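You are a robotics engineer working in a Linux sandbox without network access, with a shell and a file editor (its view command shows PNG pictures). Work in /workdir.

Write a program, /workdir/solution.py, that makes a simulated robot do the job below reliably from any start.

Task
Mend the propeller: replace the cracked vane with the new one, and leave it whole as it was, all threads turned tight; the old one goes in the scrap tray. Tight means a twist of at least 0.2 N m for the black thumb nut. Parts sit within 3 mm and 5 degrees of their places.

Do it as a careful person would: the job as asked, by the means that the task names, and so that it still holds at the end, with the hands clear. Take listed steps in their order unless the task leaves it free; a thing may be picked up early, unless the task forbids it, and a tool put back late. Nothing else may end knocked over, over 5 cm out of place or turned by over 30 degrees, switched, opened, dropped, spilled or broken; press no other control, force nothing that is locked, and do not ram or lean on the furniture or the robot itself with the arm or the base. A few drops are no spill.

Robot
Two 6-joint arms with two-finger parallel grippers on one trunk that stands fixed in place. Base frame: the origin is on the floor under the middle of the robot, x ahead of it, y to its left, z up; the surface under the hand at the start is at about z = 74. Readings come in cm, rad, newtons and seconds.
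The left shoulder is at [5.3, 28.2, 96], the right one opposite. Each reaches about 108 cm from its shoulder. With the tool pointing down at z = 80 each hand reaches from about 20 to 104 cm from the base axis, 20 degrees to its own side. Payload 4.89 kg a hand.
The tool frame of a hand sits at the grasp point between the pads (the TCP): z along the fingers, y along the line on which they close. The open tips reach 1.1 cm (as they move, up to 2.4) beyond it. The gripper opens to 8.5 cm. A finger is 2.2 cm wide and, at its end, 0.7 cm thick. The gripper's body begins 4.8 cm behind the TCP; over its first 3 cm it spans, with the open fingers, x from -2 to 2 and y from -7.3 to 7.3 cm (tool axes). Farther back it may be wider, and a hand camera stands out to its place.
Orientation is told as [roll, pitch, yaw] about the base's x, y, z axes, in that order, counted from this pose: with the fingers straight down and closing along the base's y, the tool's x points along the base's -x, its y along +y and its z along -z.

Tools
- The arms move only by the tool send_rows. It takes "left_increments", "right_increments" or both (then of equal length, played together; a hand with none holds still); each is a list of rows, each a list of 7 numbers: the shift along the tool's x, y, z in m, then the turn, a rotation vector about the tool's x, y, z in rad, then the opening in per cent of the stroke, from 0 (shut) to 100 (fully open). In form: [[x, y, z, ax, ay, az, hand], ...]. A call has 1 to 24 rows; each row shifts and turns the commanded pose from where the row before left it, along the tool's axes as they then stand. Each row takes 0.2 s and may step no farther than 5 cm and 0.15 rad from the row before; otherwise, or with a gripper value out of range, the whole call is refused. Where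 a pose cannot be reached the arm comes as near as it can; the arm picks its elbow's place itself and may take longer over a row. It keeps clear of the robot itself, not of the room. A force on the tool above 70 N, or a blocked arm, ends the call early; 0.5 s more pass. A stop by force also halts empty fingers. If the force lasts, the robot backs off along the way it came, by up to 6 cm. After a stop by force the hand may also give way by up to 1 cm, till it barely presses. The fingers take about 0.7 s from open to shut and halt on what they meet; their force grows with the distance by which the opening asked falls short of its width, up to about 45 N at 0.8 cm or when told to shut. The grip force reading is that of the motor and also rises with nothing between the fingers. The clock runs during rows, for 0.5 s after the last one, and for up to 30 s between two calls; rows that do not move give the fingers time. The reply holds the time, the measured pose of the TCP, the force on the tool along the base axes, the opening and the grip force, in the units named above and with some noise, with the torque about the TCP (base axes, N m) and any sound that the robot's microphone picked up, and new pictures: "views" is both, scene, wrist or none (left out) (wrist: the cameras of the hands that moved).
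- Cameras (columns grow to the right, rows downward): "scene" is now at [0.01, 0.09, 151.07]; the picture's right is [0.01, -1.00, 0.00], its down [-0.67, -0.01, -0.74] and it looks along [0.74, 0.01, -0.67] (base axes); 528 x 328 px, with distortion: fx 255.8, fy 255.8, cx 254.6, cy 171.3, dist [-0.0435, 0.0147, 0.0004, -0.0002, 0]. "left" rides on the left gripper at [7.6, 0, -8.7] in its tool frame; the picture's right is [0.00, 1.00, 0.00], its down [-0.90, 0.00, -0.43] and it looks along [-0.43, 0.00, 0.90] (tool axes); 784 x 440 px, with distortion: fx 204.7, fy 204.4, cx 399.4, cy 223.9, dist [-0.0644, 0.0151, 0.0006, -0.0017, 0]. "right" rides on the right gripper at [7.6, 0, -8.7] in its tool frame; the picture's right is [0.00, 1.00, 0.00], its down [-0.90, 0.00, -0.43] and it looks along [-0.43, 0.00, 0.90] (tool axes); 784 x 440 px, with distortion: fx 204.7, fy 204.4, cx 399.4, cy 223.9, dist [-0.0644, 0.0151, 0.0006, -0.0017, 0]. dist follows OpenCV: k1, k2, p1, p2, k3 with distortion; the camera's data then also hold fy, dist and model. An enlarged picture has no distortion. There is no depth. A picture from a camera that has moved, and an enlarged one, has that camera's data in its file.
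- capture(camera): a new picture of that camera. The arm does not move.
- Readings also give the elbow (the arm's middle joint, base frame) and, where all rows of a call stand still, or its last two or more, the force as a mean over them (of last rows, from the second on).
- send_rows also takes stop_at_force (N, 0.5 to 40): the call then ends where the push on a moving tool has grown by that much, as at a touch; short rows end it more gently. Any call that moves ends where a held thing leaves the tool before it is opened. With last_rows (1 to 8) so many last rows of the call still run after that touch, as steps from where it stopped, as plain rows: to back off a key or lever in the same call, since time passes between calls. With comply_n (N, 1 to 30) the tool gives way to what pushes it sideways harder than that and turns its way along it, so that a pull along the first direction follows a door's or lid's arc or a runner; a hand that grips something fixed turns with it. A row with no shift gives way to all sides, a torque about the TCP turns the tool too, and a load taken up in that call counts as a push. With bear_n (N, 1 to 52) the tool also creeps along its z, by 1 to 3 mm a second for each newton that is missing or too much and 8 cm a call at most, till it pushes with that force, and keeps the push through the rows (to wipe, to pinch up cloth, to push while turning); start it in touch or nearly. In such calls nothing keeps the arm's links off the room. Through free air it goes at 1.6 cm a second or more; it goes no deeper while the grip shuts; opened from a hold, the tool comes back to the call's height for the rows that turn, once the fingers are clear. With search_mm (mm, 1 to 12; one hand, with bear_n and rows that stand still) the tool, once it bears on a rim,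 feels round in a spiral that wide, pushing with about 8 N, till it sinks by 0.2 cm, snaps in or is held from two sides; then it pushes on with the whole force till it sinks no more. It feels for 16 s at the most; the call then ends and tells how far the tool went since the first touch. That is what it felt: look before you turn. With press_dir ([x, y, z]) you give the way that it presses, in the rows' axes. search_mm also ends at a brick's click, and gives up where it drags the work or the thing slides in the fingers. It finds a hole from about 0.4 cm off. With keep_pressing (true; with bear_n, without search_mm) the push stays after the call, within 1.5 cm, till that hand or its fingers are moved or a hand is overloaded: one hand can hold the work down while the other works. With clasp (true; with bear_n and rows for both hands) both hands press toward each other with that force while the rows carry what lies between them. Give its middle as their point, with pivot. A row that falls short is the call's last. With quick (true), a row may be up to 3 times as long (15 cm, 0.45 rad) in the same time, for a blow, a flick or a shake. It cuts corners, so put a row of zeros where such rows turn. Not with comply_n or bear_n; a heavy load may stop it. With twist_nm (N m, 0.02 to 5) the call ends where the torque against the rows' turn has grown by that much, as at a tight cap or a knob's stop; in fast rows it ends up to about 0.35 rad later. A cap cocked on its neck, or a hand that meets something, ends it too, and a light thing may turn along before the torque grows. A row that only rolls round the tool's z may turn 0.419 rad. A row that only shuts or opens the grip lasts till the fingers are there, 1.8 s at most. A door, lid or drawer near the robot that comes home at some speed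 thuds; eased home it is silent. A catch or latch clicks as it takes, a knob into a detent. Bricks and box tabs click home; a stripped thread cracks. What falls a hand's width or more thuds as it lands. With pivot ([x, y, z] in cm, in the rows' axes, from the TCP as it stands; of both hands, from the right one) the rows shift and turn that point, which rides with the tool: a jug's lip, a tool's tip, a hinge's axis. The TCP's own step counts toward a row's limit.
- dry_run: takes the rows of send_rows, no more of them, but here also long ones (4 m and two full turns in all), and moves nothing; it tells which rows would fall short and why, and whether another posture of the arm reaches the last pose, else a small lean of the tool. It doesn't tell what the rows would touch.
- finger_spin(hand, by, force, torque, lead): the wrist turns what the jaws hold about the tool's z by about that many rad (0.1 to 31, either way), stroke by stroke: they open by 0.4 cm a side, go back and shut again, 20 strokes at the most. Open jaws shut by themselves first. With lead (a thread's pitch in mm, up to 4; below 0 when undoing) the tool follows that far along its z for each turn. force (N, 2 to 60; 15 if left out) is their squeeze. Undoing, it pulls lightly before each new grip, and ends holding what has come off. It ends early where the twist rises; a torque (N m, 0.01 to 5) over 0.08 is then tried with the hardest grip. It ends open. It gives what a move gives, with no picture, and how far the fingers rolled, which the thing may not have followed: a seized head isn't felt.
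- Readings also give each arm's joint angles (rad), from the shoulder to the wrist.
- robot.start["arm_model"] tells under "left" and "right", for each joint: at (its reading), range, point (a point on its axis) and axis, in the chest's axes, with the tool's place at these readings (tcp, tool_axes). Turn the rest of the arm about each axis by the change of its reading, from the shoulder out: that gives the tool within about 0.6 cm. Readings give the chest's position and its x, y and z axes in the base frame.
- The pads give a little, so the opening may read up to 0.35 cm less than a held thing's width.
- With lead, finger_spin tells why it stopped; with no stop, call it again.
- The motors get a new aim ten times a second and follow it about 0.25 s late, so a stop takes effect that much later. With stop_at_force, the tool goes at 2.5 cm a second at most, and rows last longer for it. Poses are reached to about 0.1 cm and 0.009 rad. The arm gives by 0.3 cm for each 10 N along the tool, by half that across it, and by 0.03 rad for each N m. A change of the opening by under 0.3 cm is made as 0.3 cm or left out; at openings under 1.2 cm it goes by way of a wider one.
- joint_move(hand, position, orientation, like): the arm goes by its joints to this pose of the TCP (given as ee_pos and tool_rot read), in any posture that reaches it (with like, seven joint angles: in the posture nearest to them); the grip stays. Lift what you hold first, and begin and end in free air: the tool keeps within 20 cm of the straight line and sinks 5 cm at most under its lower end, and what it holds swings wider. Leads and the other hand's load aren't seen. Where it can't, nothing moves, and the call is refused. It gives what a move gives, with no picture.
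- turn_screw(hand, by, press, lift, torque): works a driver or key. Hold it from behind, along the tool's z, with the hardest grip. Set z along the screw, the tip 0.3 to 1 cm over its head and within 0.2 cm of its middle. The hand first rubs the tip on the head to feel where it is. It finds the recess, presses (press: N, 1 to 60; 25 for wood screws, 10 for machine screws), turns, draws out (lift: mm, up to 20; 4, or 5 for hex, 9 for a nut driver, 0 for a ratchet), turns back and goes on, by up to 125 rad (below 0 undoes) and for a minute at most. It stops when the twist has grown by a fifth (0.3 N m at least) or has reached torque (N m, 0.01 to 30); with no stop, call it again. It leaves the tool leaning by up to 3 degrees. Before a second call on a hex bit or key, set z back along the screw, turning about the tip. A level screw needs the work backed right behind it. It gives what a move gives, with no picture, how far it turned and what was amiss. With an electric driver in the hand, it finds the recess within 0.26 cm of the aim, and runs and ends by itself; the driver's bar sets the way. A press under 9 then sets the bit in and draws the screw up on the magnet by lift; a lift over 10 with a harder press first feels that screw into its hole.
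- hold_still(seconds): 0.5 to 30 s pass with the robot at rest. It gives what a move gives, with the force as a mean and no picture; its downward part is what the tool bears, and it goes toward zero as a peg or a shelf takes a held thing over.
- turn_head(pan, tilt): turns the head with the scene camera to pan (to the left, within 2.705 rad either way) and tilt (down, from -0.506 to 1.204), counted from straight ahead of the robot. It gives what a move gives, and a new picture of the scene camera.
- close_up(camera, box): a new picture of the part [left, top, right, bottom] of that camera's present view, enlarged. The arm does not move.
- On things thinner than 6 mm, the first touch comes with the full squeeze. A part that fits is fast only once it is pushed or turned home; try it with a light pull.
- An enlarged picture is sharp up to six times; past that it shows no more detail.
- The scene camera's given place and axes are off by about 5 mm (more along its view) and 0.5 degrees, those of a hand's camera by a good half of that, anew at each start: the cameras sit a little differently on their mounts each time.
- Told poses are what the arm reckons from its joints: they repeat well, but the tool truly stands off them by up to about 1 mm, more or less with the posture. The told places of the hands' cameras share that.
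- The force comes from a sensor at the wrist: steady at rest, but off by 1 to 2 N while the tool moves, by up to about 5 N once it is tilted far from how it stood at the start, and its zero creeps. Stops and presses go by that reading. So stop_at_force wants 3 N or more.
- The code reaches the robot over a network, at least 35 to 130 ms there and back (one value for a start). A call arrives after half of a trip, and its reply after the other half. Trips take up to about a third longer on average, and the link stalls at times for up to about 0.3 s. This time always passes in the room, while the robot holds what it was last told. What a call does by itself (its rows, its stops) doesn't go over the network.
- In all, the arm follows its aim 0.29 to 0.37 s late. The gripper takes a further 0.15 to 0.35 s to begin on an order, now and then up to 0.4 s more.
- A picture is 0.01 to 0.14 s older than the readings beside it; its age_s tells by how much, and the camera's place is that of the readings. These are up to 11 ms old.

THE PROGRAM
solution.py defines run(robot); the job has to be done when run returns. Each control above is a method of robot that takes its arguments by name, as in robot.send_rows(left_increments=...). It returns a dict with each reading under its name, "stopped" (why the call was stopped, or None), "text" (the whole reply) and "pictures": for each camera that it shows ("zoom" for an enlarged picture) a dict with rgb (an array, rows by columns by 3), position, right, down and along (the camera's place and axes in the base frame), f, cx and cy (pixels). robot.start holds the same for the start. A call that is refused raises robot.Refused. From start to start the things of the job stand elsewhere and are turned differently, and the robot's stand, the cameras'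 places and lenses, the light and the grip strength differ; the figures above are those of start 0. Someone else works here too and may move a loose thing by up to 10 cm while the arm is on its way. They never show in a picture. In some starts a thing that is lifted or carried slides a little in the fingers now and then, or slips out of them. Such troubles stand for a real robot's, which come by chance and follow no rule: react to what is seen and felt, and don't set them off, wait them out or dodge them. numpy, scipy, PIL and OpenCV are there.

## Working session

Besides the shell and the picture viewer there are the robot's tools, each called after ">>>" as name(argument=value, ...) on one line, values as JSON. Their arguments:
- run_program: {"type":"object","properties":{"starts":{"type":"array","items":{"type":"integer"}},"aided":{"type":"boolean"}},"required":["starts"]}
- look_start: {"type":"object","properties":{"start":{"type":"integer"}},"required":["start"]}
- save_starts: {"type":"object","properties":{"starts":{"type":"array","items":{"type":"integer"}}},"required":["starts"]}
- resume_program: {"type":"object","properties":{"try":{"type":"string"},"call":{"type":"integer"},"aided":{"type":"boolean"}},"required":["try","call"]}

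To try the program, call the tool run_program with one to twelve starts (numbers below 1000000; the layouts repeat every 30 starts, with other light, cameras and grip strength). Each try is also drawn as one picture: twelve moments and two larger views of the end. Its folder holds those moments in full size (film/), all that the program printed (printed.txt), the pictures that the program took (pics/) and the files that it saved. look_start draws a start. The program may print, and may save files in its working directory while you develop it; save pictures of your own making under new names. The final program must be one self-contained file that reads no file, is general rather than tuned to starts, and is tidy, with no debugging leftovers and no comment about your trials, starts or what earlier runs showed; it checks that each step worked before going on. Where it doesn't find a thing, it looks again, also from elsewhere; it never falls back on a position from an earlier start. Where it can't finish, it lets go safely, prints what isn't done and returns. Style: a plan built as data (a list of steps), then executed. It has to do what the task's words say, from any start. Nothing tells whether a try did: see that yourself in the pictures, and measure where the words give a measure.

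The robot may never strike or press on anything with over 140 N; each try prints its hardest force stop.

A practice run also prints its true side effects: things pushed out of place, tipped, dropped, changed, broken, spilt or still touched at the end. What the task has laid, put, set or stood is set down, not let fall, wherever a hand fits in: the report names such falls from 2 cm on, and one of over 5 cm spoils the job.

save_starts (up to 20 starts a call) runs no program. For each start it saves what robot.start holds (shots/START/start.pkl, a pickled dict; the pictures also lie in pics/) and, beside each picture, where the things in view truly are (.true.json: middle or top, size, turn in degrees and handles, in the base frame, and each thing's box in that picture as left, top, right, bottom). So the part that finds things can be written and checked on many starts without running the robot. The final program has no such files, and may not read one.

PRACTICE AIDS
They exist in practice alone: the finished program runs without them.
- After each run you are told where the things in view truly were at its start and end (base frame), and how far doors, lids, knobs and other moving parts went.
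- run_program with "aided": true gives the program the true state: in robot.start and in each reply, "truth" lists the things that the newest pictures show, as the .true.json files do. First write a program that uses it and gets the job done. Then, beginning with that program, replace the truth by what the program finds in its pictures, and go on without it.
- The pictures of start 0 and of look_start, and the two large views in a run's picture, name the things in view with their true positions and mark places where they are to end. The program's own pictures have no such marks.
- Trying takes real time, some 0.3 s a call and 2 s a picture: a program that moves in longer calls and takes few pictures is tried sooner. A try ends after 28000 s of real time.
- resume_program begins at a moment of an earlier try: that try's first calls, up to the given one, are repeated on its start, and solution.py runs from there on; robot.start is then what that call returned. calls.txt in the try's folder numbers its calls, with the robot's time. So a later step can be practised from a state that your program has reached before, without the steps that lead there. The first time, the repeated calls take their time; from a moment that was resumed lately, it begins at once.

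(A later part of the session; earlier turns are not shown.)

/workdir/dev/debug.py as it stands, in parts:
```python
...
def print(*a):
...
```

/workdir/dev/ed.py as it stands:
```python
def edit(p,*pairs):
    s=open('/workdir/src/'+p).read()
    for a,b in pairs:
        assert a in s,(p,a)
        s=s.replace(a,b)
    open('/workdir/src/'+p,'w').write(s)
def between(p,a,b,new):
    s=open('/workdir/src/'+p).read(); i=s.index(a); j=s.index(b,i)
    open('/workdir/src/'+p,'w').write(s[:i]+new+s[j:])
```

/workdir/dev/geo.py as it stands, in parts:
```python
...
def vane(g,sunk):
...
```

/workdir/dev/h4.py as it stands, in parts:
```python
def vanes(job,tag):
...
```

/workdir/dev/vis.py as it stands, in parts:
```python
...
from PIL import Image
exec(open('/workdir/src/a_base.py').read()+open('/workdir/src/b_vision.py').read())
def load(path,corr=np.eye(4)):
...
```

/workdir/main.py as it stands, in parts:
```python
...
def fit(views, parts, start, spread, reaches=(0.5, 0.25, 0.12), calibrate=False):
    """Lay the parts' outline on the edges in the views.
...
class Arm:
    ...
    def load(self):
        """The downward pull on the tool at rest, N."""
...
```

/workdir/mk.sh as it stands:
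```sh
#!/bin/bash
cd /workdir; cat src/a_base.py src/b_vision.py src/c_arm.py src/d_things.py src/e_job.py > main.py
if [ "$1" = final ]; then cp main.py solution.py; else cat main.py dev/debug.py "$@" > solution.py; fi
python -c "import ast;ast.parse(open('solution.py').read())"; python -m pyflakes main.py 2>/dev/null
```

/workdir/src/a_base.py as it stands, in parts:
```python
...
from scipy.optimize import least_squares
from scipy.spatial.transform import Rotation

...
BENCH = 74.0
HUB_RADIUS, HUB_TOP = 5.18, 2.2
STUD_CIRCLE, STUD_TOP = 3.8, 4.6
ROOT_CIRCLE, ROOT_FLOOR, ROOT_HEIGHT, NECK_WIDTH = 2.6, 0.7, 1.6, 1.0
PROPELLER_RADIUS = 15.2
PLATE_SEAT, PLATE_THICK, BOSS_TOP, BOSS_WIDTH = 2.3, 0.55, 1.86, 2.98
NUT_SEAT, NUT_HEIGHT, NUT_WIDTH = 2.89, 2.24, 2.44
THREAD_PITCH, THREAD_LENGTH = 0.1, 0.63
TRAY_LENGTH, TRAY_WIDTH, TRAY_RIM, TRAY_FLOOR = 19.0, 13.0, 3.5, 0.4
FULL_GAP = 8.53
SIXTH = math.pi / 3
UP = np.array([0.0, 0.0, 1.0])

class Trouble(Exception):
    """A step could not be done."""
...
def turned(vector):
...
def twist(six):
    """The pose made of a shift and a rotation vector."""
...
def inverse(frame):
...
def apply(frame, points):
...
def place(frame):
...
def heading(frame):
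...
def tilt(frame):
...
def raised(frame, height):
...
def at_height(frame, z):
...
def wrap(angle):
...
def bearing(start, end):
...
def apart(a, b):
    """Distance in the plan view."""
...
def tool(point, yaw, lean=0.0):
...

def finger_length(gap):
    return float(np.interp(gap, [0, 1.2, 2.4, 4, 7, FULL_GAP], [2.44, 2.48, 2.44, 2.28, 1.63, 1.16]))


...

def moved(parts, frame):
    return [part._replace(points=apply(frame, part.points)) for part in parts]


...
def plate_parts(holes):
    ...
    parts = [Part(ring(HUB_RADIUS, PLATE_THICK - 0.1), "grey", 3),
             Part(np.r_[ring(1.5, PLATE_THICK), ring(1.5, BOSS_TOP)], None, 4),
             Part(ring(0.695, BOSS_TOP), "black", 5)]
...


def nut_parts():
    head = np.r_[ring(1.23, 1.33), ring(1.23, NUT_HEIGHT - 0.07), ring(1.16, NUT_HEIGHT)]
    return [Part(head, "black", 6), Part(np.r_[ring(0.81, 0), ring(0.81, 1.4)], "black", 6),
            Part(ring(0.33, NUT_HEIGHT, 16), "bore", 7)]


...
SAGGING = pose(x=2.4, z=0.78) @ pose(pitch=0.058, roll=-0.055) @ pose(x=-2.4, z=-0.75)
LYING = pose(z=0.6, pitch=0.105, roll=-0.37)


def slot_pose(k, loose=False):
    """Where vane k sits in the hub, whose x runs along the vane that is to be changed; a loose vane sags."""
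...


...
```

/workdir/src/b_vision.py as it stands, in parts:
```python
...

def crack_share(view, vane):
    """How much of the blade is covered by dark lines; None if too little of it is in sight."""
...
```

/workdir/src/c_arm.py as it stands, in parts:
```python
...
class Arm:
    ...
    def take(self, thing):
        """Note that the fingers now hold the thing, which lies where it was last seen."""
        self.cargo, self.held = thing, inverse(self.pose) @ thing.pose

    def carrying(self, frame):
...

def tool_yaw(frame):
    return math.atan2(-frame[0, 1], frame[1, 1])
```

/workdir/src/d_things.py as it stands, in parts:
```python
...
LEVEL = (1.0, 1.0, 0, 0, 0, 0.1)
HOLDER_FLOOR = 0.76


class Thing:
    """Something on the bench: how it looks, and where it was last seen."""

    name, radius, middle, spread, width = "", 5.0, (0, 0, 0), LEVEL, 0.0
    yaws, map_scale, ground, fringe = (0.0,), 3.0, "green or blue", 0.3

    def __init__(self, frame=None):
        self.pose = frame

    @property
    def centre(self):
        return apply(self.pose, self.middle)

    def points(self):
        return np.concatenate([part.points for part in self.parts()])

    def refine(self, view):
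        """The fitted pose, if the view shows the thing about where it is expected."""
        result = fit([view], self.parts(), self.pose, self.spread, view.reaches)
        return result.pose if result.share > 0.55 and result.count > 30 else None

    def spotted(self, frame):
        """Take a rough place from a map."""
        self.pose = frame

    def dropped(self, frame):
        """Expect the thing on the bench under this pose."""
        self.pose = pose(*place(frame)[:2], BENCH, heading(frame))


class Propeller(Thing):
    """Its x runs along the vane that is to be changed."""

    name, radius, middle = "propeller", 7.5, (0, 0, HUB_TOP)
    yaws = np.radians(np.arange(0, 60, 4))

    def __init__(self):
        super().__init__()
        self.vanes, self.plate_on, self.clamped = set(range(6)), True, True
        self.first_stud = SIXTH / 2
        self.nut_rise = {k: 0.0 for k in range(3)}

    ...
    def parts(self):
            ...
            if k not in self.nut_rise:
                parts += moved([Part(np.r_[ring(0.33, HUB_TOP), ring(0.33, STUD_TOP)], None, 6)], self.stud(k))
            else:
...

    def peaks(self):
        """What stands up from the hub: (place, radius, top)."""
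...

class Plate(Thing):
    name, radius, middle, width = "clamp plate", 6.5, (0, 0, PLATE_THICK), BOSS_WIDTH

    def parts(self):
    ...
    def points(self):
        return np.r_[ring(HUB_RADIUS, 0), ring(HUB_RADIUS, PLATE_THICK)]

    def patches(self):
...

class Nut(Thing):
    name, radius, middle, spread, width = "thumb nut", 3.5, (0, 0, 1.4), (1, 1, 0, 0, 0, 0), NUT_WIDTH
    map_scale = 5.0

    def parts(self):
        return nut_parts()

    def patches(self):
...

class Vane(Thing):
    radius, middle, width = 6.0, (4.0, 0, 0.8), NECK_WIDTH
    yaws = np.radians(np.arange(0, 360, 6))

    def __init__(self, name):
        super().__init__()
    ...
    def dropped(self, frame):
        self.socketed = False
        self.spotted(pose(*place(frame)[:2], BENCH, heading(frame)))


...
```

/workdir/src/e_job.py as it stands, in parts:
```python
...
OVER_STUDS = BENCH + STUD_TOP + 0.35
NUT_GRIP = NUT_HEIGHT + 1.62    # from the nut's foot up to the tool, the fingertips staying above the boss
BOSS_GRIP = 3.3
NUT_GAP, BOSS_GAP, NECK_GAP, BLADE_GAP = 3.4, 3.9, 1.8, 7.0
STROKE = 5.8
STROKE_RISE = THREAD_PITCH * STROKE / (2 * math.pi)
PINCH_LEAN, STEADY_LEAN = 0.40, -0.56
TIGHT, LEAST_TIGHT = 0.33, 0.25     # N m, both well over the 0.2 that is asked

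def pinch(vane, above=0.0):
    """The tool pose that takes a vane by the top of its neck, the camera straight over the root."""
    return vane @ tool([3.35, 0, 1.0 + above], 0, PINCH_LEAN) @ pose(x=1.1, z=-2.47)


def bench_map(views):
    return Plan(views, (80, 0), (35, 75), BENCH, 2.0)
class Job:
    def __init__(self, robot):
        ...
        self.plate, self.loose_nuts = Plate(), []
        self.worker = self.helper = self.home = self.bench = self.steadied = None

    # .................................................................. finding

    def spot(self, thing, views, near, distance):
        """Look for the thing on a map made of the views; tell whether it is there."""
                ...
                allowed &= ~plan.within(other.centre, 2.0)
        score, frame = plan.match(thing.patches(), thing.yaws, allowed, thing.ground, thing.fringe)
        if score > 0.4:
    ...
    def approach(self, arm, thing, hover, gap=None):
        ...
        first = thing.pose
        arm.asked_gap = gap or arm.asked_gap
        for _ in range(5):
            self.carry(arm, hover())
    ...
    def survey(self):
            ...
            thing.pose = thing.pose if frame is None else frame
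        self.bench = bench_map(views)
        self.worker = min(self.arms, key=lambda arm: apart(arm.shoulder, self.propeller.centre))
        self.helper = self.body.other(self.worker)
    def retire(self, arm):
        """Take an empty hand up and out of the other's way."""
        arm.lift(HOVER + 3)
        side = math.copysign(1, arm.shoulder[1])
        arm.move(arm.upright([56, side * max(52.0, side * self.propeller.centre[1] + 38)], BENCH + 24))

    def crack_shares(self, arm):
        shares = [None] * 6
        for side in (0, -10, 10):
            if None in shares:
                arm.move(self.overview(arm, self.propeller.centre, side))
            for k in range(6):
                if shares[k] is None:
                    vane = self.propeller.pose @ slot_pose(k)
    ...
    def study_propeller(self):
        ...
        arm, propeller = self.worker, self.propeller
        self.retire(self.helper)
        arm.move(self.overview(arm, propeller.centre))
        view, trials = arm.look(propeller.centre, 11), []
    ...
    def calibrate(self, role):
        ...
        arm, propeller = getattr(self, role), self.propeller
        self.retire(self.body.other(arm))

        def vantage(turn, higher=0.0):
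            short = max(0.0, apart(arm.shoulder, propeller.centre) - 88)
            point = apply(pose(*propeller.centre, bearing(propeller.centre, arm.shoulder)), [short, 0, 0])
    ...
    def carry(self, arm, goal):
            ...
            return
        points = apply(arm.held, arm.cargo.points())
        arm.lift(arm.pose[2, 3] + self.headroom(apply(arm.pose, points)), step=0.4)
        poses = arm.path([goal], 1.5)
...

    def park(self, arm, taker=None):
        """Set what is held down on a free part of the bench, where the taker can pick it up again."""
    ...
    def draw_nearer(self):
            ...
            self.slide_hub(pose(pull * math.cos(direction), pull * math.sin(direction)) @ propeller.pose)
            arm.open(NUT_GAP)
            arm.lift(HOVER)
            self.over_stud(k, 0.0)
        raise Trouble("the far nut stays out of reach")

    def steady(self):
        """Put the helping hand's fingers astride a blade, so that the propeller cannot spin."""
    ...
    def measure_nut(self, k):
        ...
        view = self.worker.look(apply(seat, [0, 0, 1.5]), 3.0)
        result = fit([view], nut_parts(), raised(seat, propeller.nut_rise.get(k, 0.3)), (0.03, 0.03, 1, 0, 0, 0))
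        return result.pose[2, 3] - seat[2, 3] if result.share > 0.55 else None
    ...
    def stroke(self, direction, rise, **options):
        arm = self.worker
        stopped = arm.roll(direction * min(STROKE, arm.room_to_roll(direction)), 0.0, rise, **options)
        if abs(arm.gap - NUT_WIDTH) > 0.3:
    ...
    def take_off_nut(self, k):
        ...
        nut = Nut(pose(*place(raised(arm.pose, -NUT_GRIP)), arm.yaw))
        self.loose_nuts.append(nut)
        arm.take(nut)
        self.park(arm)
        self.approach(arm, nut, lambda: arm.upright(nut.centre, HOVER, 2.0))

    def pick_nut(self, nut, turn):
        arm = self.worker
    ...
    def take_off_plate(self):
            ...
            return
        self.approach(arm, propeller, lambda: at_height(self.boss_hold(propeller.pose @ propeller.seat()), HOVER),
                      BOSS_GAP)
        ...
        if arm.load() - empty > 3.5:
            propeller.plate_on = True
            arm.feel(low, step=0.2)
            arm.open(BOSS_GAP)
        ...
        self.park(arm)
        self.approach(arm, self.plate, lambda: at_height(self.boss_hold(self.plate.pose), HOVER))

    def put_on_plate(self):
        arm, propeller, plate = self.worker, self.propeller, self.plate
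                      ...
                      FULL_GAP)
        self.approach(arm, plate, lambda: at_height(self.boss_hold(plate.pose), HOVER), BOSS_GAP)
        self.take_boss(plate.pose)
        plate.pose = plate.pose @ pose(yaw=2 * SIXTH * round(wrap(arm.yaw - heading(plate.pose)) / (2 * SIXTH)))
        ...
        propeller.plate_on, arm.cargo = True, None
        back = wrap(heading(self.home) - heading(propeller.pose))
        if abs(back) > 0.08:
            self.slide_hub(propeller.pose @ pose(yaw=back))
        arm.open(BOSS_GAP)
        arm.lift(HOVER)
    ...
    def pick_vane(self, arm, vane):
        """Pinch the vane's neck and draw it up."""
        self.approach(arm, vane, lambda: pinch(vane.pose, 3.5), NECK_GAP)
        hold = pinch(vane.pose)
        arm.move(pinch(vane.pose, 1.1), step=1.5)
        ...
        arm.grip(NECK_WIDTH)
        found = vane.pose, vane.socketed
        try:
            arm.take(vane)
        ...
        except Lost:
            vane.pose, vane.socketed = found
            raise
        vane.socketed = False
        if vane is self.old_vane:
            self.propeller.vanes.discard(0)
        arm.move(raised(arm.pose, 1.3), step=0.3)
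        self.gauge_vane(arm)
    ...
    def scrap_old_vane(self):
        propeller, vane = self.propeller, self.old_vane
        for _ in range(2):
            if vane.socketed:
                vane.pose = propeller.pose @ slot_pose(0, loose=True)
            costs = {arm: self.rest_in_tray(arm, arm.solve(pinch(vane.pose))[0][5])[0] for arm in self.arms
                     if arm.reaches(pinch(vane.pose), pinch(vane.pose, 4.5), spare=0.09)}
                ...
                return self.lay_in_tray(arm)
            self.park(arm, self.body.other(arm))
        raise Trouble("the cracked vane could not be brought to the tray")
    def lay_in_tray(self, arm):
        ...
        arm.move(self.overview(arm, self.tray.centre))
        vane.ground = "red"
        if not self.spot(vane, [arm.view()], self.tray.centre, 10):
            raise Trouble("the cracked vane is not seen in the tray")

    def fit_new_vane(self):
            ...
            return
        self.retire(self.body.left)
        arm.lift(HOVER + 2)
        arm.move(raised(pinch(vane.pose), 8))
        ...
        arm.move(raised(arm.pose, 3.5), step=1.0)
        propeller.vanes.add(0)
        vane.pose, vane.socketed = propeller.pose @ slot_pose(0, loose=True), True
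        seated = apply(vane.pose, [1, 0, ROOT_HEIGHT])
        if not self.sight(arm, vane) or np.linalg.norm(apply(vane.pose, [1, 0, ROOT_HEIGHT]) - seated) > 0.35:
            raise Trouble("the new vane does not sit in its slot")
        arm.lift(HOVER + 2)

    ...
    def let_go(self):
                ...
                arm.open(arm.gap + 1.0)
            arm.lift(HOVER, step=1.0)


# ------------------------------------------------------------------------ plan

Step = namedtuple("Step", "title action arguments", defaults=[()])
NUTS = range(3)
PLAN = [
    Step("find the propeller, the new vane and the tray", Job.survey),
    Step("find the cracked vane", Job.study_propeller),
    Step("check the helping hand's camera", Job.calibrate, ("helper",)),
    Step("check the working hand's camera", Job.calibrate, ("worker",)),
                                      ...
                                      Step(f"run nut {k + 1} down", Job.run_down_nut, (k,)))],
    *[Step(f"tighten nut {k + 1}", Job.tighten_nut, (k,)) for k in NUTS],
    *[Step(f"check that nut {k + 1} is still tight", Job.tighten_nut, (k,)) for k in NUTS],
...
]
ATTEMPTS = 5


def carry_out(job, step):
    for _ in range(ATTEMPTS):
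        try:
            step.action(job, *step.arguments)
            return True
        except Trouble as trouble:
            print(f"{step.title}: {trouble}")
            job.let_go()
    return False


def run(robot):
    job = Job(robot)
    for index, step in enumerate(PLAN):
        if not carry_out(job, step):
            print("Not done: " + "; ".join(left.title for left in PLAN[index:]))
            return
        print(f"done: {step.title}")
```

```bash
cd /workdir; cp -r src src_v1; python - <<'E'
exec(open('dev/ed.py').read())
# ---------------- base
edit('a_base.py',
("from scipy.spatial.transform import Rotation","from scipy.spatial import ConvexHull\nfrom scipy.spatial.transform import Rotation"),
("""def finger_length(gap):""",'''def tool_yaw(frame):
    return math.atan2(-frame[0, 1], frame[1, 1])


def levelled(held):
    """The tool's attitude that brings a held thing as near to upright as a hand may lean over the bench."""
    up = (FINGERS_DOWN @ held)[:3, 2]
    lean = np.clip(math.atan2(-up[0], up[2]), *LEAN_LIMITS)
    side = np.clip(math.asin(np.clip(up[1], -1, 1)), -SIDE_LIMIT, SIDE_LIMIT)
    return pose(roll=side) @ pose(pitch=lean) @ FINGERS_DOWN


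def finger_length(gap):'''),
("FULL_GAP = 8.53\n","FULL_GAP = 8.53\nLEAN_LIMITS, SIDE_LIMIT = (-0.55, 0.87), 0.6\n"),
("""def moved(parts, frame):""",'''def cylinder(radius, bottom, top):
    return np.r_[ring(radius, bottom), ring(radius, top)]


def surface(bodies, spacing):
    """Points spread over the faces of convex bodies."""
    points = []
    for body in bodies:
        for a, b, c in body[ConvexHull(body, qhull_options="QJ").simplices]:
            count = math.ceil(1.5 * max(map(np.linalg.norm, (b - a, c - a, c - b))) / spacing)
            i, j = np.triu_indices(count + 1)
            points.append(a + np.outer(i / count, b - a) + np.outer(1 - j / count, c - a))
    points = np.concatenate(points)
    return points[np.unique(np.round(points / spacing), axis=0, return_index=True)[1]]


def moved(parts, frame):'''),
("Part(np.r_[ring(1.5, PLATE_THICK), ring(1.5, BOSS_TOP)], None, 4)","Part(cylinder(1.5, PLATE_THICK, BOSS_TOP), None, 4)"),
("Part(np.r_[ring(0.81, 0), ring(0.81, 1.4)], \"black\", 6)","Part(cylinder(0.81, 0, 1.4), \"black\", 6)"),
("""def slot_pose(k, loose=False):""",'''def pinch(vane, above=0.0):
    """The tool pose that takes a vane by the top of its neck, the camera straight over the root."""
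    return vane @ tool([3.35, 0, 1.0 + above], 0, PINCH_LEAN) @ pose(x=1.1, z=-2.47)


def slot_pose(k, loose=False):'''),
("LYING = pose(z=0.6, pitch=0.105, roll=-0.37)\n","LYING = pose(z=0.6, pitch=0.105, roll=-0.37)\nPINCH_LEAN = 0.4\n"),
)
s=open('src/a_base.py').read()
s+='''

def clearance(frame, gap, obstacles):
    """The least room between a gripper at this pose and the bench or the obstacles' points."""
    local = apply(inverse(frame), obstacles[np.linalg.norm(obstacles - place(frame), axis=1) < 11])
    room = 1.0
    for body in hand_bodies(gap):
        faces = ConvexHull(body).equations
        outside = (local @ faces[:, :3].T + faces[:, 3]).max(1)
        room = min(room, outside.min(initial=1.0), apply(frame, body)[:, 2].min() - BENCH)
    return room
'''
open('src/a_base.py','w').write(s)
edit('c_arm.py',('''

def tool_yaw(frame):
    return math.atan2(-frame[0, 1], frame[1, 1])
''',''))
edit('e_job.py',('''def pinch(vane, above=0.0):
    """The tool pose that takes a vane by the top of its neck, the camera straight over the root."""
    return vane @ tool([3.35, 0, 1.0 + above], 0, PINCH_LEAN) @ pose(x=1.1, z=-2.47)


''',''),("PINCH_LEAN, STEADY_LEAN = 0.40, -0.56","STEADY_LEAN = -0.56"))
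# ---------------- vision
edit('b_vision.py',('''def crack_share(view, vane):''','''def novelty(view, colour, known):
    """A picture that is high where the colour shows though no known body of it stands, and low where it lacks."""
    explained, covered = np.zeros((2,) + view.clear.shape, np.uint8)
    for points, shade in known:
        if apply(inverse(view.camera), points)[:, 2].min() > 1:
            for mask in (covered, explained)[:1 + (shade == colour)]:
                fill(mask, view.project(grown(points, 0.15)), 1)
    shows = colours(cv2.GaussianBlur(view.rgb, (0, 0), 1.0))[colour]
    value = np.where(shows, np.where(explained, 0.25, 1.0), np.where(covered, -0.5, -1.0))
    return (value * view.clear).astype(np.float32)


def guess_poses(views, images, points, near, distance, steepest):
    """Poses, the likeliest first, at which a body's points fall on the high parts of the images: [(score, pose)]."""
    random = np.random.default_rng(0)
    middle, count = points.mean(0), 12000
    size = np.linalg.norm(points - middle, axis=1).max()
    spots = np.c_[near[:2] + random.uniform(-distance, distance, (count, 2)), random.uniform(-1, 3, count)]
    tilts = np.arccos(random.uniform(math.cos(steepest), 1, count))
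    yaws = random.uniform(-math.pi, math.pi, (2, count))
    turns = Rotation.from_euler("ZYZ", np.c_[yaws[0], tilts, yaws[1]]).as_matrix()
    for step in np.geomspace(0.4 * math.sqrt(size), 0.05, 12):
        spots[:, 2] = np.clip(spots[:, 2], 0, 3.6)
        offsets = (points - middle) @ turns.transpose(0, 2, 1)
        centres = np.c_[spots[:, :2], BENCH + spots[:, 2] - offsets[..., 2].min(1)]
        blurred = [cv2.GaussianBlur(image, (0, 0), max(0.7, 0.5 * step * float(view.scale(near))))
                   for view, image in zip(views, images)]
        scores = np.mean([view.sample(image, view.project(centres[:, None] + offsets)).mean(1)
                          for view, image in zip(views, blurred)], 0)
        scores[turns[:, 2, 2] < math.cos(steepest)] = -1
        order = np.argsort(-scores)
        kinds = np.round(np.c_[centres / size, 2.5 * turns[:, :, 2]])[order]
        best = order[np.sort(np.unique(kinds, axis=0, return_index=True)[1])[:40]]
        guesses = [(scores[k], pose(*centres[k]) @ twist(np.r_[0, 0, 0, cv2.Rodrigues(turns[k])[0][:, 0]])
                    @ pose(*-middle)) for k in best]
        parents = np.repeat(best, 60)
        noise = step * random.normal(size=(len(parents), 6)) * (np.arange(len(parents)) % 60 > 0)[:, None]
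        noise *= random.uniform(0.2, 1, (len(parents), 1))
        spots, turns = spots[parents] + noise[:, :3], turned(noise[:, 3:] * 1.5 / size) @ turns[parents]
    return guesses


def crack_share(view, vane):'''))
E
grep -n "def sample" -A4 src/b_vision.py
```

```text
67:    def sample(self, image, pixels):
68-        pixels = np.clip(pixels, -1e4, 1e4).astype(np.float32)
69-        return cv2.remap(image, pixels[..., 0], pixels[..., 1], cv2.INTER_LINEAR)
70-
71-
```

```bash
cd /workdir; python - <<'E'
exec(open('dev/ed.py').read())
edit('d_things.py',
('''    def refine(self, view):
        """The fitted pose, if the view shows the thing about where it is expected."""''','''    def bodies(self):
        """The convex bodies that it is made of, where it now is: (points, colour)."""
        return [(apply(self.pose, part.points), COLOURS[part.ink]) for part in self.parts()]

    def refine(self, view):
        """The fitted pose, if the view shows the thing about where it is expected."""'''),
('''        self.pose = frame

    def dropped(self, frame):
        """Expect the thing on the bench under this pose."""
        self.pose = pose(*place(frame)[:2], BENCH, heading(frame))
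''','''        self.pose = frame


class Loose(Thing):
    """Something that the hands carry.  It is astray from being gone for until it is seen where it belongs."""

    astray, colour, steepest, least_room, footprint, resting = False, "", 0.0, 0.05, 0.0, np.eye(4)

    def dropped(self, frame):
        """Expect the thing on the bench under this pose."""
        self.pose = pose(*place(frame)[:2], BENCH, heading(frame)) @ self.resting

    def lies_flat(self):
        frame = self.pose @ inverse(self.resting)
        return tilt(frame) < 0.15 and abs(apply(frame, apply(self.resting, self.middle))[2]
                                          - apply(self.resting, self.middle)[2] - BENCH) < 0.3

    def find(self, views, known, distance):
        """Poses near the last one, in any attitude, that agree with the colours in the views; the likeliest first."""
        points = surface([part.points for part in self.parts() if COLOURS[part.ink] == self.colour], self.radius / 7)
        images = [novelty(view, self.colour, known) for view in views]
        guesses = guess_poses(views, images, points, self.centre, distance, self.steepest)
        return [frame for score, frame in guesses if score > max(0.1, guesses[0][0] - 0.2)]

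    def fit_freely(self, views, start):
        middle = pose(*self.middle)
        parts = moved([part for part in self.parts() if part.ink not in ("bore", "hole")], inverse(middle))
        result = fit(views, parts, start @ middle, (0.5, 0.5, 0.5, 0.3, 0.3, 0.3))
        return result._replace(pose=result.pose @ inverse(middle))
'''),
("HOLDER_FLOOR = 0.76\n","""HOLDER_FLOOR = 0.76
COLOURS = {"yellow": "yellow", "blade": "yellow", "grey": "grey", None: "grey", "red": "red",
           "black": "black", "bore": "black", "hole": "black"}
ROUND = np.radians(np.arange(0, 360, 15))
"""),
("Part(np.r_[ring(0.33, HUB_TOP), ring(0.33, STUD_TOP)], None, 6)","Part(cylinder(STUD_WIDTH / 2, HUB_TOP, STUD_TOP), None, 6)"),
('''    def peaks(self):''','''    def bodies(self):
        hub = cylinder(HUB_RADIUS, 0, PLATE_SEAT + PLATE_THICK if self.plate_on else HUB_TOP)
        return super().bodies() + [(apply(self.pose, hub), "grey")]

    def peaks(self):'''),
('''class Plate(Thing):
    name, radius, middle, width = "clamp plate", 6.5, (0, 0, PLATE_THICK), BOSS_WIDTH
''','''class Plate(Loose):
    name, radius, middle, width = "clamp plate", 6.5, (0, 0, PLATE_THICK), BOSS_WIDTH
    colour, steepest, footprint = "grey", 0.9, 6.0
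'''),
('''        return np.r_[ring(HUB_RADIUS, 0), ring(HUB_RADIUS, PLATE_THICK)]
''','''        return cylinder(HUB_RADIUS, 0, PLATE_THICK)

    def bodies(self):
        return super().bodies() + [(apply(self.pose, self.points()), "grey")]

    def grips(self):
        return [(self.pose @ tool([0, 0, BOSS_GRIP], yaw), BOSS_WIDTH) for yaw in ROUND]
'''),
('''class Nut(Thing):''','''class Nut(Loose):'''),
('''    map_scale = 5.0

    def parts(self):
        return nut_parts()
''','''    map_scale, colour, steepest, footprint = 5.0, "black", math.pi, 3.0

    def parts(self):
        return nut_parts()

    def grips(self):
        """Across the head, from above or aslant, or from end to end if it lies on its side."""
        axis, tips = self.pose[:3, 2], pose(z=0.6 - finger_length(NUT_WIDTH))
        along = bearing((0, 0), axis)
        yaws = ROUND if abs(axis[2]) > 0.96 else (along, along + math.pi)
        grips = [(tool(apply(self.pose, [0, 0, 1.8]), yaw, lean) @ tips, NUT_WIDTH)
                 for yaw in yaws for lean in (-0.5, -0.25, 0, 0.3, 0.6)]
        if abs(axis[2]) < 0.4:
            grips += [(tool(apply(self.pose, [0, 0, NUT_HEIGHT / 2]), along + turn, lean) @ tips, NUT_HEIGHT)
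                      for turn in (-math.pi / 2, math.pi / 2) for lean in (-0.3, 0, 0.3)]
        return grips
'''),
('''class Vane(Thing):''','''class Vane(Loose):'''),
('''    yaws = np.radians(np.arange(0, 360, 6))
''','''    yaws = np.radians(np.arange(0, 360, 6))
    colour, steepest, least_room, footprint, resting = "yellow", 1.7, -0.25, 7.0, LYING
'''),
('''    def refine(self, view):
        level = pose(''','''    def grips(self):
        """By the neck, with the camera toward either end, or by the root's flat faces if it lies on its edge."""
        neck, about = pinch(self.pose), pose(yaw=math.pi)
        faces = [self.pose @ pose(2.2, 0, ROOT_HEIGHT / 2, roll=side * math.pi / 2) @ tool([0, 0, 2.0], 0)
                 for side in (-1, 1)]
        return [(hold @ turn, width) for turn in (np.eye(4), about)
                for hold, width in ((neck, NECK_WIDTH), (faces[0], ROOT_HEIGHT), (faces[1], ROOT_HEIGHT))]

    def refine(self, view):
        level = pose('''),
('''        self.socketed = False
        self.spotted(pose(*place(frame)[:2], BENCH, heading(frame)))
''','''        self.socketed = False
        super().dropped(frame)
'''),
('''    def refine(self, view):
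        result = fit([view], self.parts(), self.pose, self.spread, (2.0''','''    def bodies(self):
        x, y = TRAY_LENGTH / 2, TRAY_WIDTH / 2
        walls = [box((-x, x), (side * y, side * (y - 0.8)), (0, TRAY_RIM)) for side in (-1, 1)]
        walls += [box((side * x, side * (x - 0.8)), (-y, y), (0, TRAY_RIM)) for side in (-1, 1)]
        return [(apply(self.pose, body), "red") for body in walls + [box((-x, x), (-y, y), (0, TRAY_FLOOR))]]

    def refine(self, view):
        result = fit([view], self.parts(), self.pose, self.spread, (2.0'''),
)
edit('a_base.py',("STUD_CIRCLE, STUD_TOP = 3.8, 4.6","STUD_CIRCLE, STUD_TOP, STUD_WIDTH = 3.8, 4.6, 0.66"))
edit('e_job.py',('''NUT_GRIP = NUT_HEIGHT + 1.62    # from the nut's foot up to the tool, the fingertips staying above the boss
BOSS_GRIP = 3.3
''','''NUT_GRIP = NUT_HEIGHT + 1.62    # from the nut's foot up to the tool, the fingertips staying above the boss
'''))
edit('d_things.py',("HOLDER_FLOOR = 0.76\n","HOLDER_FLOOR = 0.76\nBOSS_GRIP = 3.3                 # from the plate's underside up to the tool\n"))
E
grep -n "width" src/c_arm.py src/e_job.py
```

```text
src/c_arm.py:145:            if self.gap < 0.6 * self.cargo.width:
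src/c_arm.py:241:    def grip(self, width, slack=0.25):
src/c_arm.py:244:        if self.reading("finger_force") < 15 or self.gap > width + slack:
src/c_arm.py:246:        if abs(self.gap - width) > slack:
src/c_arm.py:247:            raise Lost(f"the fingers shut to {self.gap:.1f} cm instead of {width:.1f}")
src/c_arm.py:275:        height, width = self.lens.clear.shape
src/c_arm.py:277:        half = np.clip(self.lens.focal[0] * radius / depth, height / 12, height / 2) * np.array([width / height, 1])
src/c_arm.py:278:        middle = np.clip(self.lens.project(point, camera), half, [width, height] - half)
src/e_job.py:228:        arm.open(thing.width + 1.5)
```

```bash
cd /workdir; python - <<'E'
import pickle,numpy as np
s=pickle.load(open('runs/021_start15/state00.pkl','rb'))['start']
m=s['arm_model']['right']
for k in range(7): print(k,m['at'][k],m['range'][k],m['point'][k],m['axis'][k])
print(m['tcp'])
E
```

```text
0 0.04381 [-2.96706, 2.96706] [6.0, -42.0, 0.0] [0.0, 0.0, 1.0]
1 0.06859 [-1.65806, 1.95477] [5.4, -28.21, 0.0] [-0.0438, 0.999, 0.0]
2 0.0 [0.0, 0.0] [5.4, -28.21, 0.0] [0.0, 0.0, 0.0]
3 1.8572 [0.03491, 2.86234] [8.88, -41.17, 42.4] [-0.0438, 0.999, 0.0]
4 1.92318 [-1.15192, 4.76475] [45.6, -39.56, 28.78] [0.0438, -0.999, 0.0]
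5 1.56957 [-2.96706, 2.96706] [45.05, -26.88, 28.78] [-0.999, -0.0438, 0.0026]
6 0.0466 [-3.05433, 3.05433] [55.01, -26.43, 18.75] [-0.0026, 0.0011, -1.0]
[54.97, -26.41, 4.55]
```

```bash
cd /workdir; python - <<'E'
exec(open('dev/ed.py').read())
J='e_job.py'
edit(J,
("        self.worker = self.helper = self.home = self.bench = self.steadied = None\n",
 "        self.worker = self.helper = self.home = self.holder = self.bench = self.steadied = None\n        self.scrapped = False\n"),
("def spot(self, thing, views, near, distance):",'def spot(self, thing, views, near, distance, ground="green or blue"):'),
("allowed, thing.ground, thing.fringe)","allowed, ground, thing.fringe)"),
("""        arm.asked_gap = gap or arm.asked_gap
        for _ in range(5):""","""        self.make_way(arm)
        arm.asked_gap = gap or arm.asked_gap
        for _ in range(5):"""),
("        self.bench = bench_map(views)\n","        self.bench, self.holder = bench_map(views), pose(*place(self.new_vane.pose)[:2], BENCH, heading(self.new_vane.pose))\n"),
("""        arm.lift(HOVER + 3)
        side = math.copysign(1, arm.shoulder[1])
        arm.move(arm.upright([56, side * max(52.0, side * self.propeller.centre[1] + 38)], BENCH + 24))
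""","""        side = math.copysign(1, arm.shoulder[1])
        aside = arm.upright([56, side * max(52.0, side * self.propeller.centre[1] + 38)], BENCH + 24)
        if arm.miss(aside) > 5:
            arm.lift(HOVER + 3)
            arm.move(aside)

    def make_way(self, arm):
        if self.steadied is None:
            self.retire(self.body.other(arm))
"""),
("        self.retire(self.helper)\n        arm.move(self.overview","        self.make_way(arm)\n        arm.move(self.overview"),
("""        self.retire(self.body.other(arm))

        def vantage""","""
        def vantage"""),
("        points = apply(arm.held, arm.cargo.points())\n","        points = np.r_[apply(arm.held, arm.cargo.points()), hand_bodies(arm.gap)[1], hand_bodies(arm.gap)[4]]\n"),
("arm.open(thing.width + 1.5)","arm.open(arm.gap + 1.5)"),
("        self.retire(self.helper)\n        self.approach(arm, propeller, lambda: at_height(self.boss_hold","        self.approach(arm, propeller, lambda: at_height(self.boss_hold"),
)
between(J,"    def park(self, arm, taker=None):","    def steady(self):",'''    def taker(self, thing):
        """The arm that has to bring the thing to its place."""
        if isinstance(thing, Vane):
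            goal = self.tray.centre if thing is self.old_vane else place(self.holder)
            return min(self.arms, key=lambda arm: apart(arm.shoulder, goal))
        return self.worker

    def within_reach(self, thing, frame):
        """Whether the thing's taker gets at it if it lies flat under this pose."""
        arm, flat = self.taker(thing), pose(*place(frame)[:2], BENCH, heading(frame))
        hold = pinch(flat @ LYING) if isinstance(thing, Vane) else arm.upright(place(flat), BENCH + 4)
        return arm.reaches(hold, raised(hold, 10), spare=0.3)

    def park(self, arm):
        """Set what is held down on a free part of the bench, as nearly upright as the hand allows."""
        thing, taker = arm.cargo, self.taker(arm.cargo)
        for spot in self.free_spots(arm, thing.footprint, place(arm.pose)):
            if not taker.reaches(taker.upright(spot, HOVER + 8)):
                continue
            swing = arm.azimuth(spot) - arm.azimuth(place(arm.pose))
            for turn in sorted(wrap(ROUND), key=abs):
                frame = pose(yaw=arm.yaw + swing + turn) @ levelled(arm.held) @ arm.held
                points = apply(frame, thing.points())
                frame = pose(*(spot - [*(points.min(0) + points.max(0))[:2] / 2, points[:, 2].min()])) @ frame
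                hold = arm.carrying(frame)
                if arm.reaches(hold, raised(hold, 6), spare=0.15) and self.within_reach(thing, frame):
                    return self.set_down(arm, frame)
        raise Trouble("there is no free place on the bench")

    # ............................................................ things astray

    def loose_things(self):
        plate = [] if self.propeller.plate_on else [self.plate]
        old_vane = [] if self.old_vane.socketed else [self.old_vane]
        new_vane = [] if self.scrapped and 0 in self.propeller.vanes else [self.new_vane]
        return plate + old_vane + new_vane + self.loose_nuts

    def surroundings(self, thing):
        """Everything else on the bench, as (points of a convex body, colour)."""
        others = [self.propeller, self.tray] + [other for other in self.loose_things() if not other.astray]
        holder = apply(self.holder, box((-1.0, 2.4), (-3.0, 3.0), (0, 2.2)))
        return [body for other in others if other is not thing for body in other.bodies()] + [(holder, "blue")]

    def obstacles(self, thing):
        near = [points for points, _ in self.surroundings(thing) if apart(points.mean(0), thing.centre) < 26]
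        return surface(near + [box((0, 1), (0, 1), (0, 1))], 0.25)

    def views_round(self, arm, point, radius):
        """Slanting views of a point from three sides."""
        views, sweep = [], math.copysign(1.9, wrap(arm.yaw - arm.azimuth(point)))
        arm.lift(HOVER + 2)
        for turn in (sweep, 0, -sweep):
            frame = tool([point[0], point[1], BENCH + 2], arm.azimuth(point) + turn, -0.2) @ pose(z=-9)
            arm.move(arm.drawn_in(frame), gap=FULL_GAP)
            views.append(arm.look(point, radius))
        return views

    def locate(self, arm, thing):
        """Measure where and how a thing lies that may have fallen, tipped or been moved."""
        self.make_way(arm)
        views = self.views_round(arm, thing.centre, 14)
        self.sight(arm, self.propeller)
        guesses = thing.find(views, self.surroundings(thing), 12)
        if guesses:
            thing.pose = guesses[0]
        else:
            self.search(arm, thing)
        views = self.views_round(arm, thing.centre, thing.radius + 1.5)
        fits = [thing.fit_freely(views, guess) for guess in thing.find(views, self.surroundings(thing), 2)[:10]]
        fits = [result for result in fits if apply(result.pose, thing.points())[:, 2].min() > BENCH - 0.4]
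        best = max(fits, key=lambda result: result.share, default=None)
        if best is None or best.share < 0.4:
            raise Trouble(f"how the {thing.name} lies could not be made out")
        thing.pose = best.pose

    def in_tray(self, vane):
        points = apply(vane.pose, vane.points())
        return self.tray.distance(points).max() < 0.5 and points[:, 2].max() < BENCH + TRAY_RIM + 1.5

    def lies_ready(self, thing):
        """Whether the thing lies flat, with room around it, where its taker gets at it."""
        outline = apply(thing.pose, surface([part.points for part in thing.parts()], 0.5))
        room = cKDTree(self.obstacles(thing)[:, :2]).query(outline[:, :2])[0].min()
        return thing.lies_flat() and room > thing.elbow_room and self.within_reach(thing, thing.pose)

    def best_grip(self, arm, thing, obstacles):
        """The (hold, width, room) with much room for the fingers that sets the thing most nearly upright."""
        options = []
        for hold, width in thing.grips():
            held = inverse(hold) @ thing.pose
            if np.allclose(levelled(inverse(hold))[2], hold[2] * [1, 1, 1, 0], atol=0.01):
                room = min(0.6, clearance(hold, width + 0.8, obstacles))
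                cost = 3 * tilt(levelled(held) @ held) + tilt(hold @ FINGERS_DOWN) - 3 * room
                options.append((cost + 0.1 * abs(wrap(tool_yaw(hold) - arm.yaw)), hold, width, room))
        for _, hold, width, room in sorted(options, key=lambda option: option[0]):
            if room > thing.least_room and arm.reaches(hold, hold @ pose(z=-4), raised(hold, 8), spare=0.1):
                return hold, width, room
        return None

    def slip_out(self, arm, obstacles):
        """Draw what is held out from under whatever reaches over it."""
        points = apply(arm.cargo_pose, arm.cargo.points())
        shadow = Delaunay(points[:, :2])
        over = obstacles[(shadow.find_simplex(obstacles[:, :2]) >= 0) & (obstacles[:, 2] > BENCH + 0.3)]
        if len(over) and points[:, 2].mean() < BENCH + 1.6:
            away = pose(yaw=bearing(over.mean(0), points.mean(0)))[:3, 0]
            pull = next(pull for pull in np.arange(0.5, 15, 0.5)
                        if np.all(shadow.find_simplex((over - pull * away)[:, :2]) < 0))
            arm.move(pose(*(pull + 0.3) * away + 0.08 * UP) @ arm.pose, step=0.3)

    def rescue(self, arm, thing):
        """Pick a thing up as it lies and park it; if the fingers have no room, draw the propeller off it."""
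        obstacles = self.obstacles(thing)
        grip = self.best_grip(arm, thing, obstacles)
        if grip is None:
            if apart(thing.centre, self.propeller.centre) > PROPELLER_RADIUS + 5:
                raise Trouble(f"the {thing.name} cannot be gripped where it lies")
            return self.drag(2.5 * pose(yaw=bearing(thing.centre, self.propeller.centre))[:3, 0])
        hold, width, room = grip
        arm.move(at_height(hold @ pose(z=-4), max(HOVER + 2, hold[2, 3] + 4)), gap=width + 0.8)
        arm.move(hold @ pose(z=-4), hold @ pose(z=-2.2), step=1.0)
        arm.settle(hold @ pose(z=-2.2), 0.08)
        if arm.feel(hold, force=3.0) and arm.miss(hold) > 0.3:
            thing.least_room = min(room + 0.01, 0.5)
            raise Trouble(f"the fingers met something on their way to the {thing.name}")
        arm.grip(width)
        arm.take(thing)
        self.slip_out(arm, obstacles)
        arm.move(raised(arm.pose, 2.0), step=0.3)
        self.park(arm)

    def gather(self):
        """See to it that everything astray lies ready to be picked up again."""
        for thing in self.loose_things():
            for _ in range(6):
                if not thing.astray:
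                    break
                self.unsteady()
                arm = self.taker(thing)
                if not arm.reaches(arm.upright(thing.centre, HOVER + 4)):
                    arm = min(self.arms, key=lambda able: apart(able.shoulder, thing.centre))
                self.locate(arm, thing)
                if thing is self.old_vane and self.sight(arm, self.tray) and self.in_tray(thing):
                    self.scrapped, thing.astray = True, False
                elif self.lies_ready(thing):
                    thing.dropped(thing.pose)
                    thing.astray = False
                else:
                    self.rescue(arm, thing)
            if thing.astray:
                raise Trouble(f"the {thing.name} could not be laid ready")

    # ................................................................ steadying

    def radial_turn(self, k):
        """The turn of the working hand over stud k at which the fingers close along the plate's rim."""
        stud = self.propeller.stud_place(k)
        return wrap(2 * (bearing(self.propeller.centre, stud) - self.worker.azimuth(stud))) / 2

    def drag(self, shift, turn=0.0):
        """Slide the propeller over the bench by the stud, or its nut, that goes ahead."""
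        arm, propeller = self.worker, self.propeller
        self.unsteady()
        studs = [k for k in NUTS if arm.reaches(arm.upright(propeller.stud_place(k), HOVER + 1.0))]
        if not studs:
            raise Trouble("the propeller is out of reach")
        k = max(studs, key=lambda k: propeller.stud_place(k) @ shift)
        arm.lift(HOVER + 2)
        self.over_stud(k, self.radial_turn(k))
        rise = propeller.nut_rise.get(k)
        top = STUD_TOP if rise is None else NUT_SEAT + rise + NUT_HEIGHT
        hold = arm.upright(propeller.stud_place(k), BENCH + top + NUT_GRIP - NUT_HEIGHT, self.radial_turn(k))
        if arm.feel(hold, force=6, step=0.4):
            raise Trouble(f"a finger came down on something at stud {k + 1}")
        arm.grip(STUD_WIDTH if rise is None else NUT_WIDTH, slack=0.4)
        self.slide_hub(pose(*shift) @ propeller.pose @ pose(yaw=0.0 if rise is None else turn))
        arm.open(NUT_GAP)
        arm.lift(HOVER)
        self.over_stud(k, self.radial_turn(k))

    def draw_nearer(self):
        """Slide the propeller toward the working arm if a nut lies at the end of its reach."""
        arm, propeller = self.worker, self.propeller
        for _ in range(4):
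            studs = [propeller.stud_place(k) for k in NUTS]
            if all(arm.reaches(arm.upright(stud, HOVER + 1.0)) for stud in studs):
                return
            pull = max(apart(arm.shoulder, stud) for stud in studs) - 89.8
            shift = pull * pose(yaw=bearing(propeller.centre, arm.shoulder))[:3, 0]
            self.drag(shift)
            self.home = pose(*shift) @ self.home
        raise Trouble("the far nut stays out of reach")

    def bring_home(self):
        """Slide the propeller back if the work has shifted it."""
        for _ in range(4):
            shift = place(self.home) - place(self.propeller.pose)
            turn = wrap(heading(self.home) - heading(self.propeller.pose))
            if np.linalg.norm(shift) < 1.3 and (abs(turn) < 0.25 or len(self.propeller.nut_rise) < 3):
                return
            self.drag(shift, turn)
        raise Trouble("the propeller could not be slid back")

''')
edit(J,
("""        self.loose_nuts.append(nut)
        arm.take(nut)
        self.park(arm)
        self.approach(arm, nut, lambda: arm.upright(nut.centre, HOVER, 2.0))
""","""        self.loose_nuts.append(nut)
        arm.take(nut)
        self.park(arm)
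        self.approach(arm, nut, lambda: arm.upright(nut.centre, HOVER, 2.0))
        nut.astray = False
"""),
("""        arm = self.worker
        self.approach(arm, nut, lambda: arm.upright(nut.centre, HOVER - 1.5""","""        arm, nut.astray = self.worker, True
        self.approach(arm, nut, lambda: arm.upright(nut.centre, HOVER - 1.5"""),
("""        arm.open(NUT_GAP)
        arm.lift(HOVER)
        self.loose_nuts.remove(nut)
        propeller.nut_rise[k] = THREAD_LENGTH
""","""        nut.pose = arm.cargo_pose
        arm.open(NUT_GAP)
        arm.lift(HOVER)
        self.sight(arm, propeller)
        rise = self.measure_nut(k)
        if rise is None or rise > THREAD_LENGTH + 0.4:
            raise Trouble(f"the nut does not sit on stud {k + 1}")
        self.loose_nuts.remove(nut)
        propeller.nut_rise[k] = THREAD_LENGTH
"""),
("propeller.nut_rise.get(k, 0.3)","propeller.nut_rise.get(k, THREAD_LENGTH)"),
("""            propeller.plate_on = True
            arm.feel(low""","""            propeller.plate_on, self.plate.astray = True, False
            arm.feel(low"""),
("""        self.approach(arm, self.plate, lambda: at_height(self.boss_hold(self.plate.pose), HOVER))
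""","""        self.approach(arm, self.plate, lambda: at_height(self.boss_hold(self.plate.pose), HOVER))
        self.plate.astray = False
"""),
("""        self.approach(arm, plate, lambda: at_height(self.boss_hold(plate.pose), HOVER), BOSS_GAP)
""","""        plate.astray = True
        self.approach(arm, plate, lambda: at_height(self.boss_hold(plate.pose), HOVER), BOSS_GAP)
"""),
("""        back = wrap(heading(self.home) - heading(propeller.pose))
        if abs(back) > 0.08:
            self.slide_hub(propeller.pose @ pose(yaw=back))
""","""        off = inverse(self.home) @ propeller.pose
        if abs(heading(off)) > 0.08 or np.linalg.norm(place(off)) > 1.0:
            self.slide_hub(self.home)
"""),
("""        self.approach(arm, vane, lambda: pinch(vane.pose, 3.5), NECK_GAP)
""","""        vane.astray = not vane.socketed
        self.approach(arm, vane, lambda: pinch(vane.pose, 3.5), NECK_GAP)
"""),
("""            vane.pose, vane.socketed = found
""","""            vane.pose, vane.socketed, vane.astray = found
"""),
("found = vane.pose, vane.socketed\n","found = vane.pose, vane.socketed, vane.astray\n"),
("""        propeller, vane = self.propeller, self.old_vane
        for _ in range(2):
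            if vane.socketed:""","""        propeller, vane = self.propeller, self.old_vane
        for _ in range(2):
            if self.scrapped:
                return
            if vane.socketed:"""),
("""            self.retire(self.body.other(arm))
            if vane.socketed:""","""            if vane.socketed:"""),
("self.park(arm, self.body.other(arm))","self.park(arm)"),
("""        vane.ground = "red"
        if not self.spot(vane, [arm.view()], self.tray.centre, 10):
            raise Trouble("the cracked vane is not seen in the tray")
""","""        if not (self.sight(arm, self.tray) and self.spot(vane, [arm.view()], self.tray.centre, 10, "red")
                and self.in_tray(vane)):
            raise Trouble("the cracked vane is not seen in the tray")
        self.scrapped, vane.astray = True, False
"""),
("        self.retire(self.body.left)\n        arm.lift(HOVER + 2)","        self.make_way(arm)\n        arm.lift(HOVER + 2)"),
("""        propeller.vanes.add(0)
        vane.pose, vane.socketed = propeller.pose @ slot_pose(0, loose=True), True""","""        vane.pose, vane.socketed = propeller.pose @ slot_pose(0, loose=True), True"""),
("""            raise Trouble("the new vane does not sit in its slot")
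""","""            vane.socketed = False
            raise Trouble("the new vane does not sit in its slot")
        propeller.vanes.add(0)
"""),
("NUTS = range(3)\n",""),
("STEADY_LEAN = -0.56","STEADY_LEAN = -0.56\nNUTS = range(3)"),
("""    *[Step(f"tighten nut""","""    Step("bring the propeller back to its place", Job.bring_home),
    *[Step(f"tighten nut"""),
("""        try:
            step.action(job, *step.arguments)
            return True
        except Trouble as trouble:
            print(f"{step.title}: {trouble}")
            job.let_go()
    return False
""","""        try:
            job.let_go()
            job.gather()
            step.action(job, *step.arguments)
            return True
        except Trouble as trouble:
            print(f"{step.title}: {trouble}")
    return False
"""),
("""            print("Not done: " + "; ".join(left.title for left in PLAN[index:]))
""","""            for last in (Step("let go", Job.let_go), Step("take the hands clear", Job.clear_hands)):
                attempt(job, last)
            print("Not done: " + "; ".join(left.title for left in PLAN[index:]))
"""),
)
between(J,"def carry_out(job, step):","def run(robot):",'''def attempt(job, step):
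    try:
        step.action(job, *step.arguments)
    except Trouble as trouble:
        print(f"{step.title}: {trouble}")
        return False
    return True


def carry_out(job, step):
    """Do a step; where it goes wrong, put things in order and try again."""
    recovery = Step(step.title, Job.recover)
    return attempt(job, step) or any(attempt(job, recovery) and attempt(job, step) for _ in range(RETRIES))


''')
edit(J,("ATTEMPTS = 5","RETRIES = 7"),
("""            arm.lift(HOVER, step=1.0)


""","""            arm.lift(HOVER, step=1.0)

    def recover(self):
        self.let_go()
        self.gather()
        if self.propeller.dragged:
            self.bring_home()
            self.propeller.dragged = False


"""),
("            return self.drag(2.5 *","            self.propeller.dragged = True\n            return self.drag(2.5 *"))
edit('d_things.py',("self.first_stud = SIXTH / 2\n","self.first_stud, self.dragged = SIXTH / 2, False\n"),
('yaws, map_scale, ground, fringe = (0.0,), 3.0, "green or blue", 0.3','yaws, map_scale, fringe, least_share = (0.0,), 3.0, 0.3, 0.55'),
("        return result.pose if result.share > 0.55 and result.count > 30 else None\n\n    def spotted(self, frame):\n        \"\"\"","        return result.pose if result.share > self.least_share and result.count > 30 else None\n\n    def spotted(self, frame):\n        \"\"\""),
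('map_scale, colour, steepest, footprint = 5.0, "black", math.pi, 3.0','map_scale, least_share = 5.0, 0.7\n    colour, steepest, footprint, elbow_room = "black", math.pi, 3.0, 1.5'),
('astray, colour, steepest, least_room, footprint, resting = False, "", 0.0, 0.05, 0.0, np.eye(4)','astray, colour, steepest, resting = False, "", 0.0, np.eye(4)\n    least_room, footprint, elbow_room = 0.05, 0.0, 0.5'),
)
edit('c_arm.py',("        self.cargo, self.held = thing, inverse(self.pose) @ thing.pose\n","        self.cargo, self.held, thing.astray = thing, inverse(self.pose) @ thing.pose, True\n"))
edit('a_base.py',("import ConvexHull","import ConvexHull, Delaunay, cKDTree"))
E
./mk.sh; grep -n "def let_go" -A26 src/e_job.py
```

```text
884:    def let_go(self):
885-        """Set down whatever is held, then open the hands and raise them."""
886-        for arm in self.arms:
887-            if arm is self.helper and self.steadied is not None:
888-                continue
889-            if arm.cargo:
890-                try:
891-                    self.park(arm)
892-                except Trouble as trouble:
893-                    print(f"setting down: {trouble}")
894-            if arm.cargo:
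895-                arm.feel(at_height(arm.pose, BENCH + 2.5), step=0.25)
896-                arm.cargo.dropped(arm.cargo_pose)
897-            if arm.asked_gap == 0:
898-                arm.open(arm.gap + 1.0)
899-            arm.lift(HOVER, step=1.0)
900-
901-    def recover(self):
902-        self.let_go()
903-        self.gather()
904-        if self.propeller.dragged:
905-            self.bring_home()
906-            self.propeller.dragged = False
907-
908-
909-# ------------------------------------------------------------------------ plan
910-
```

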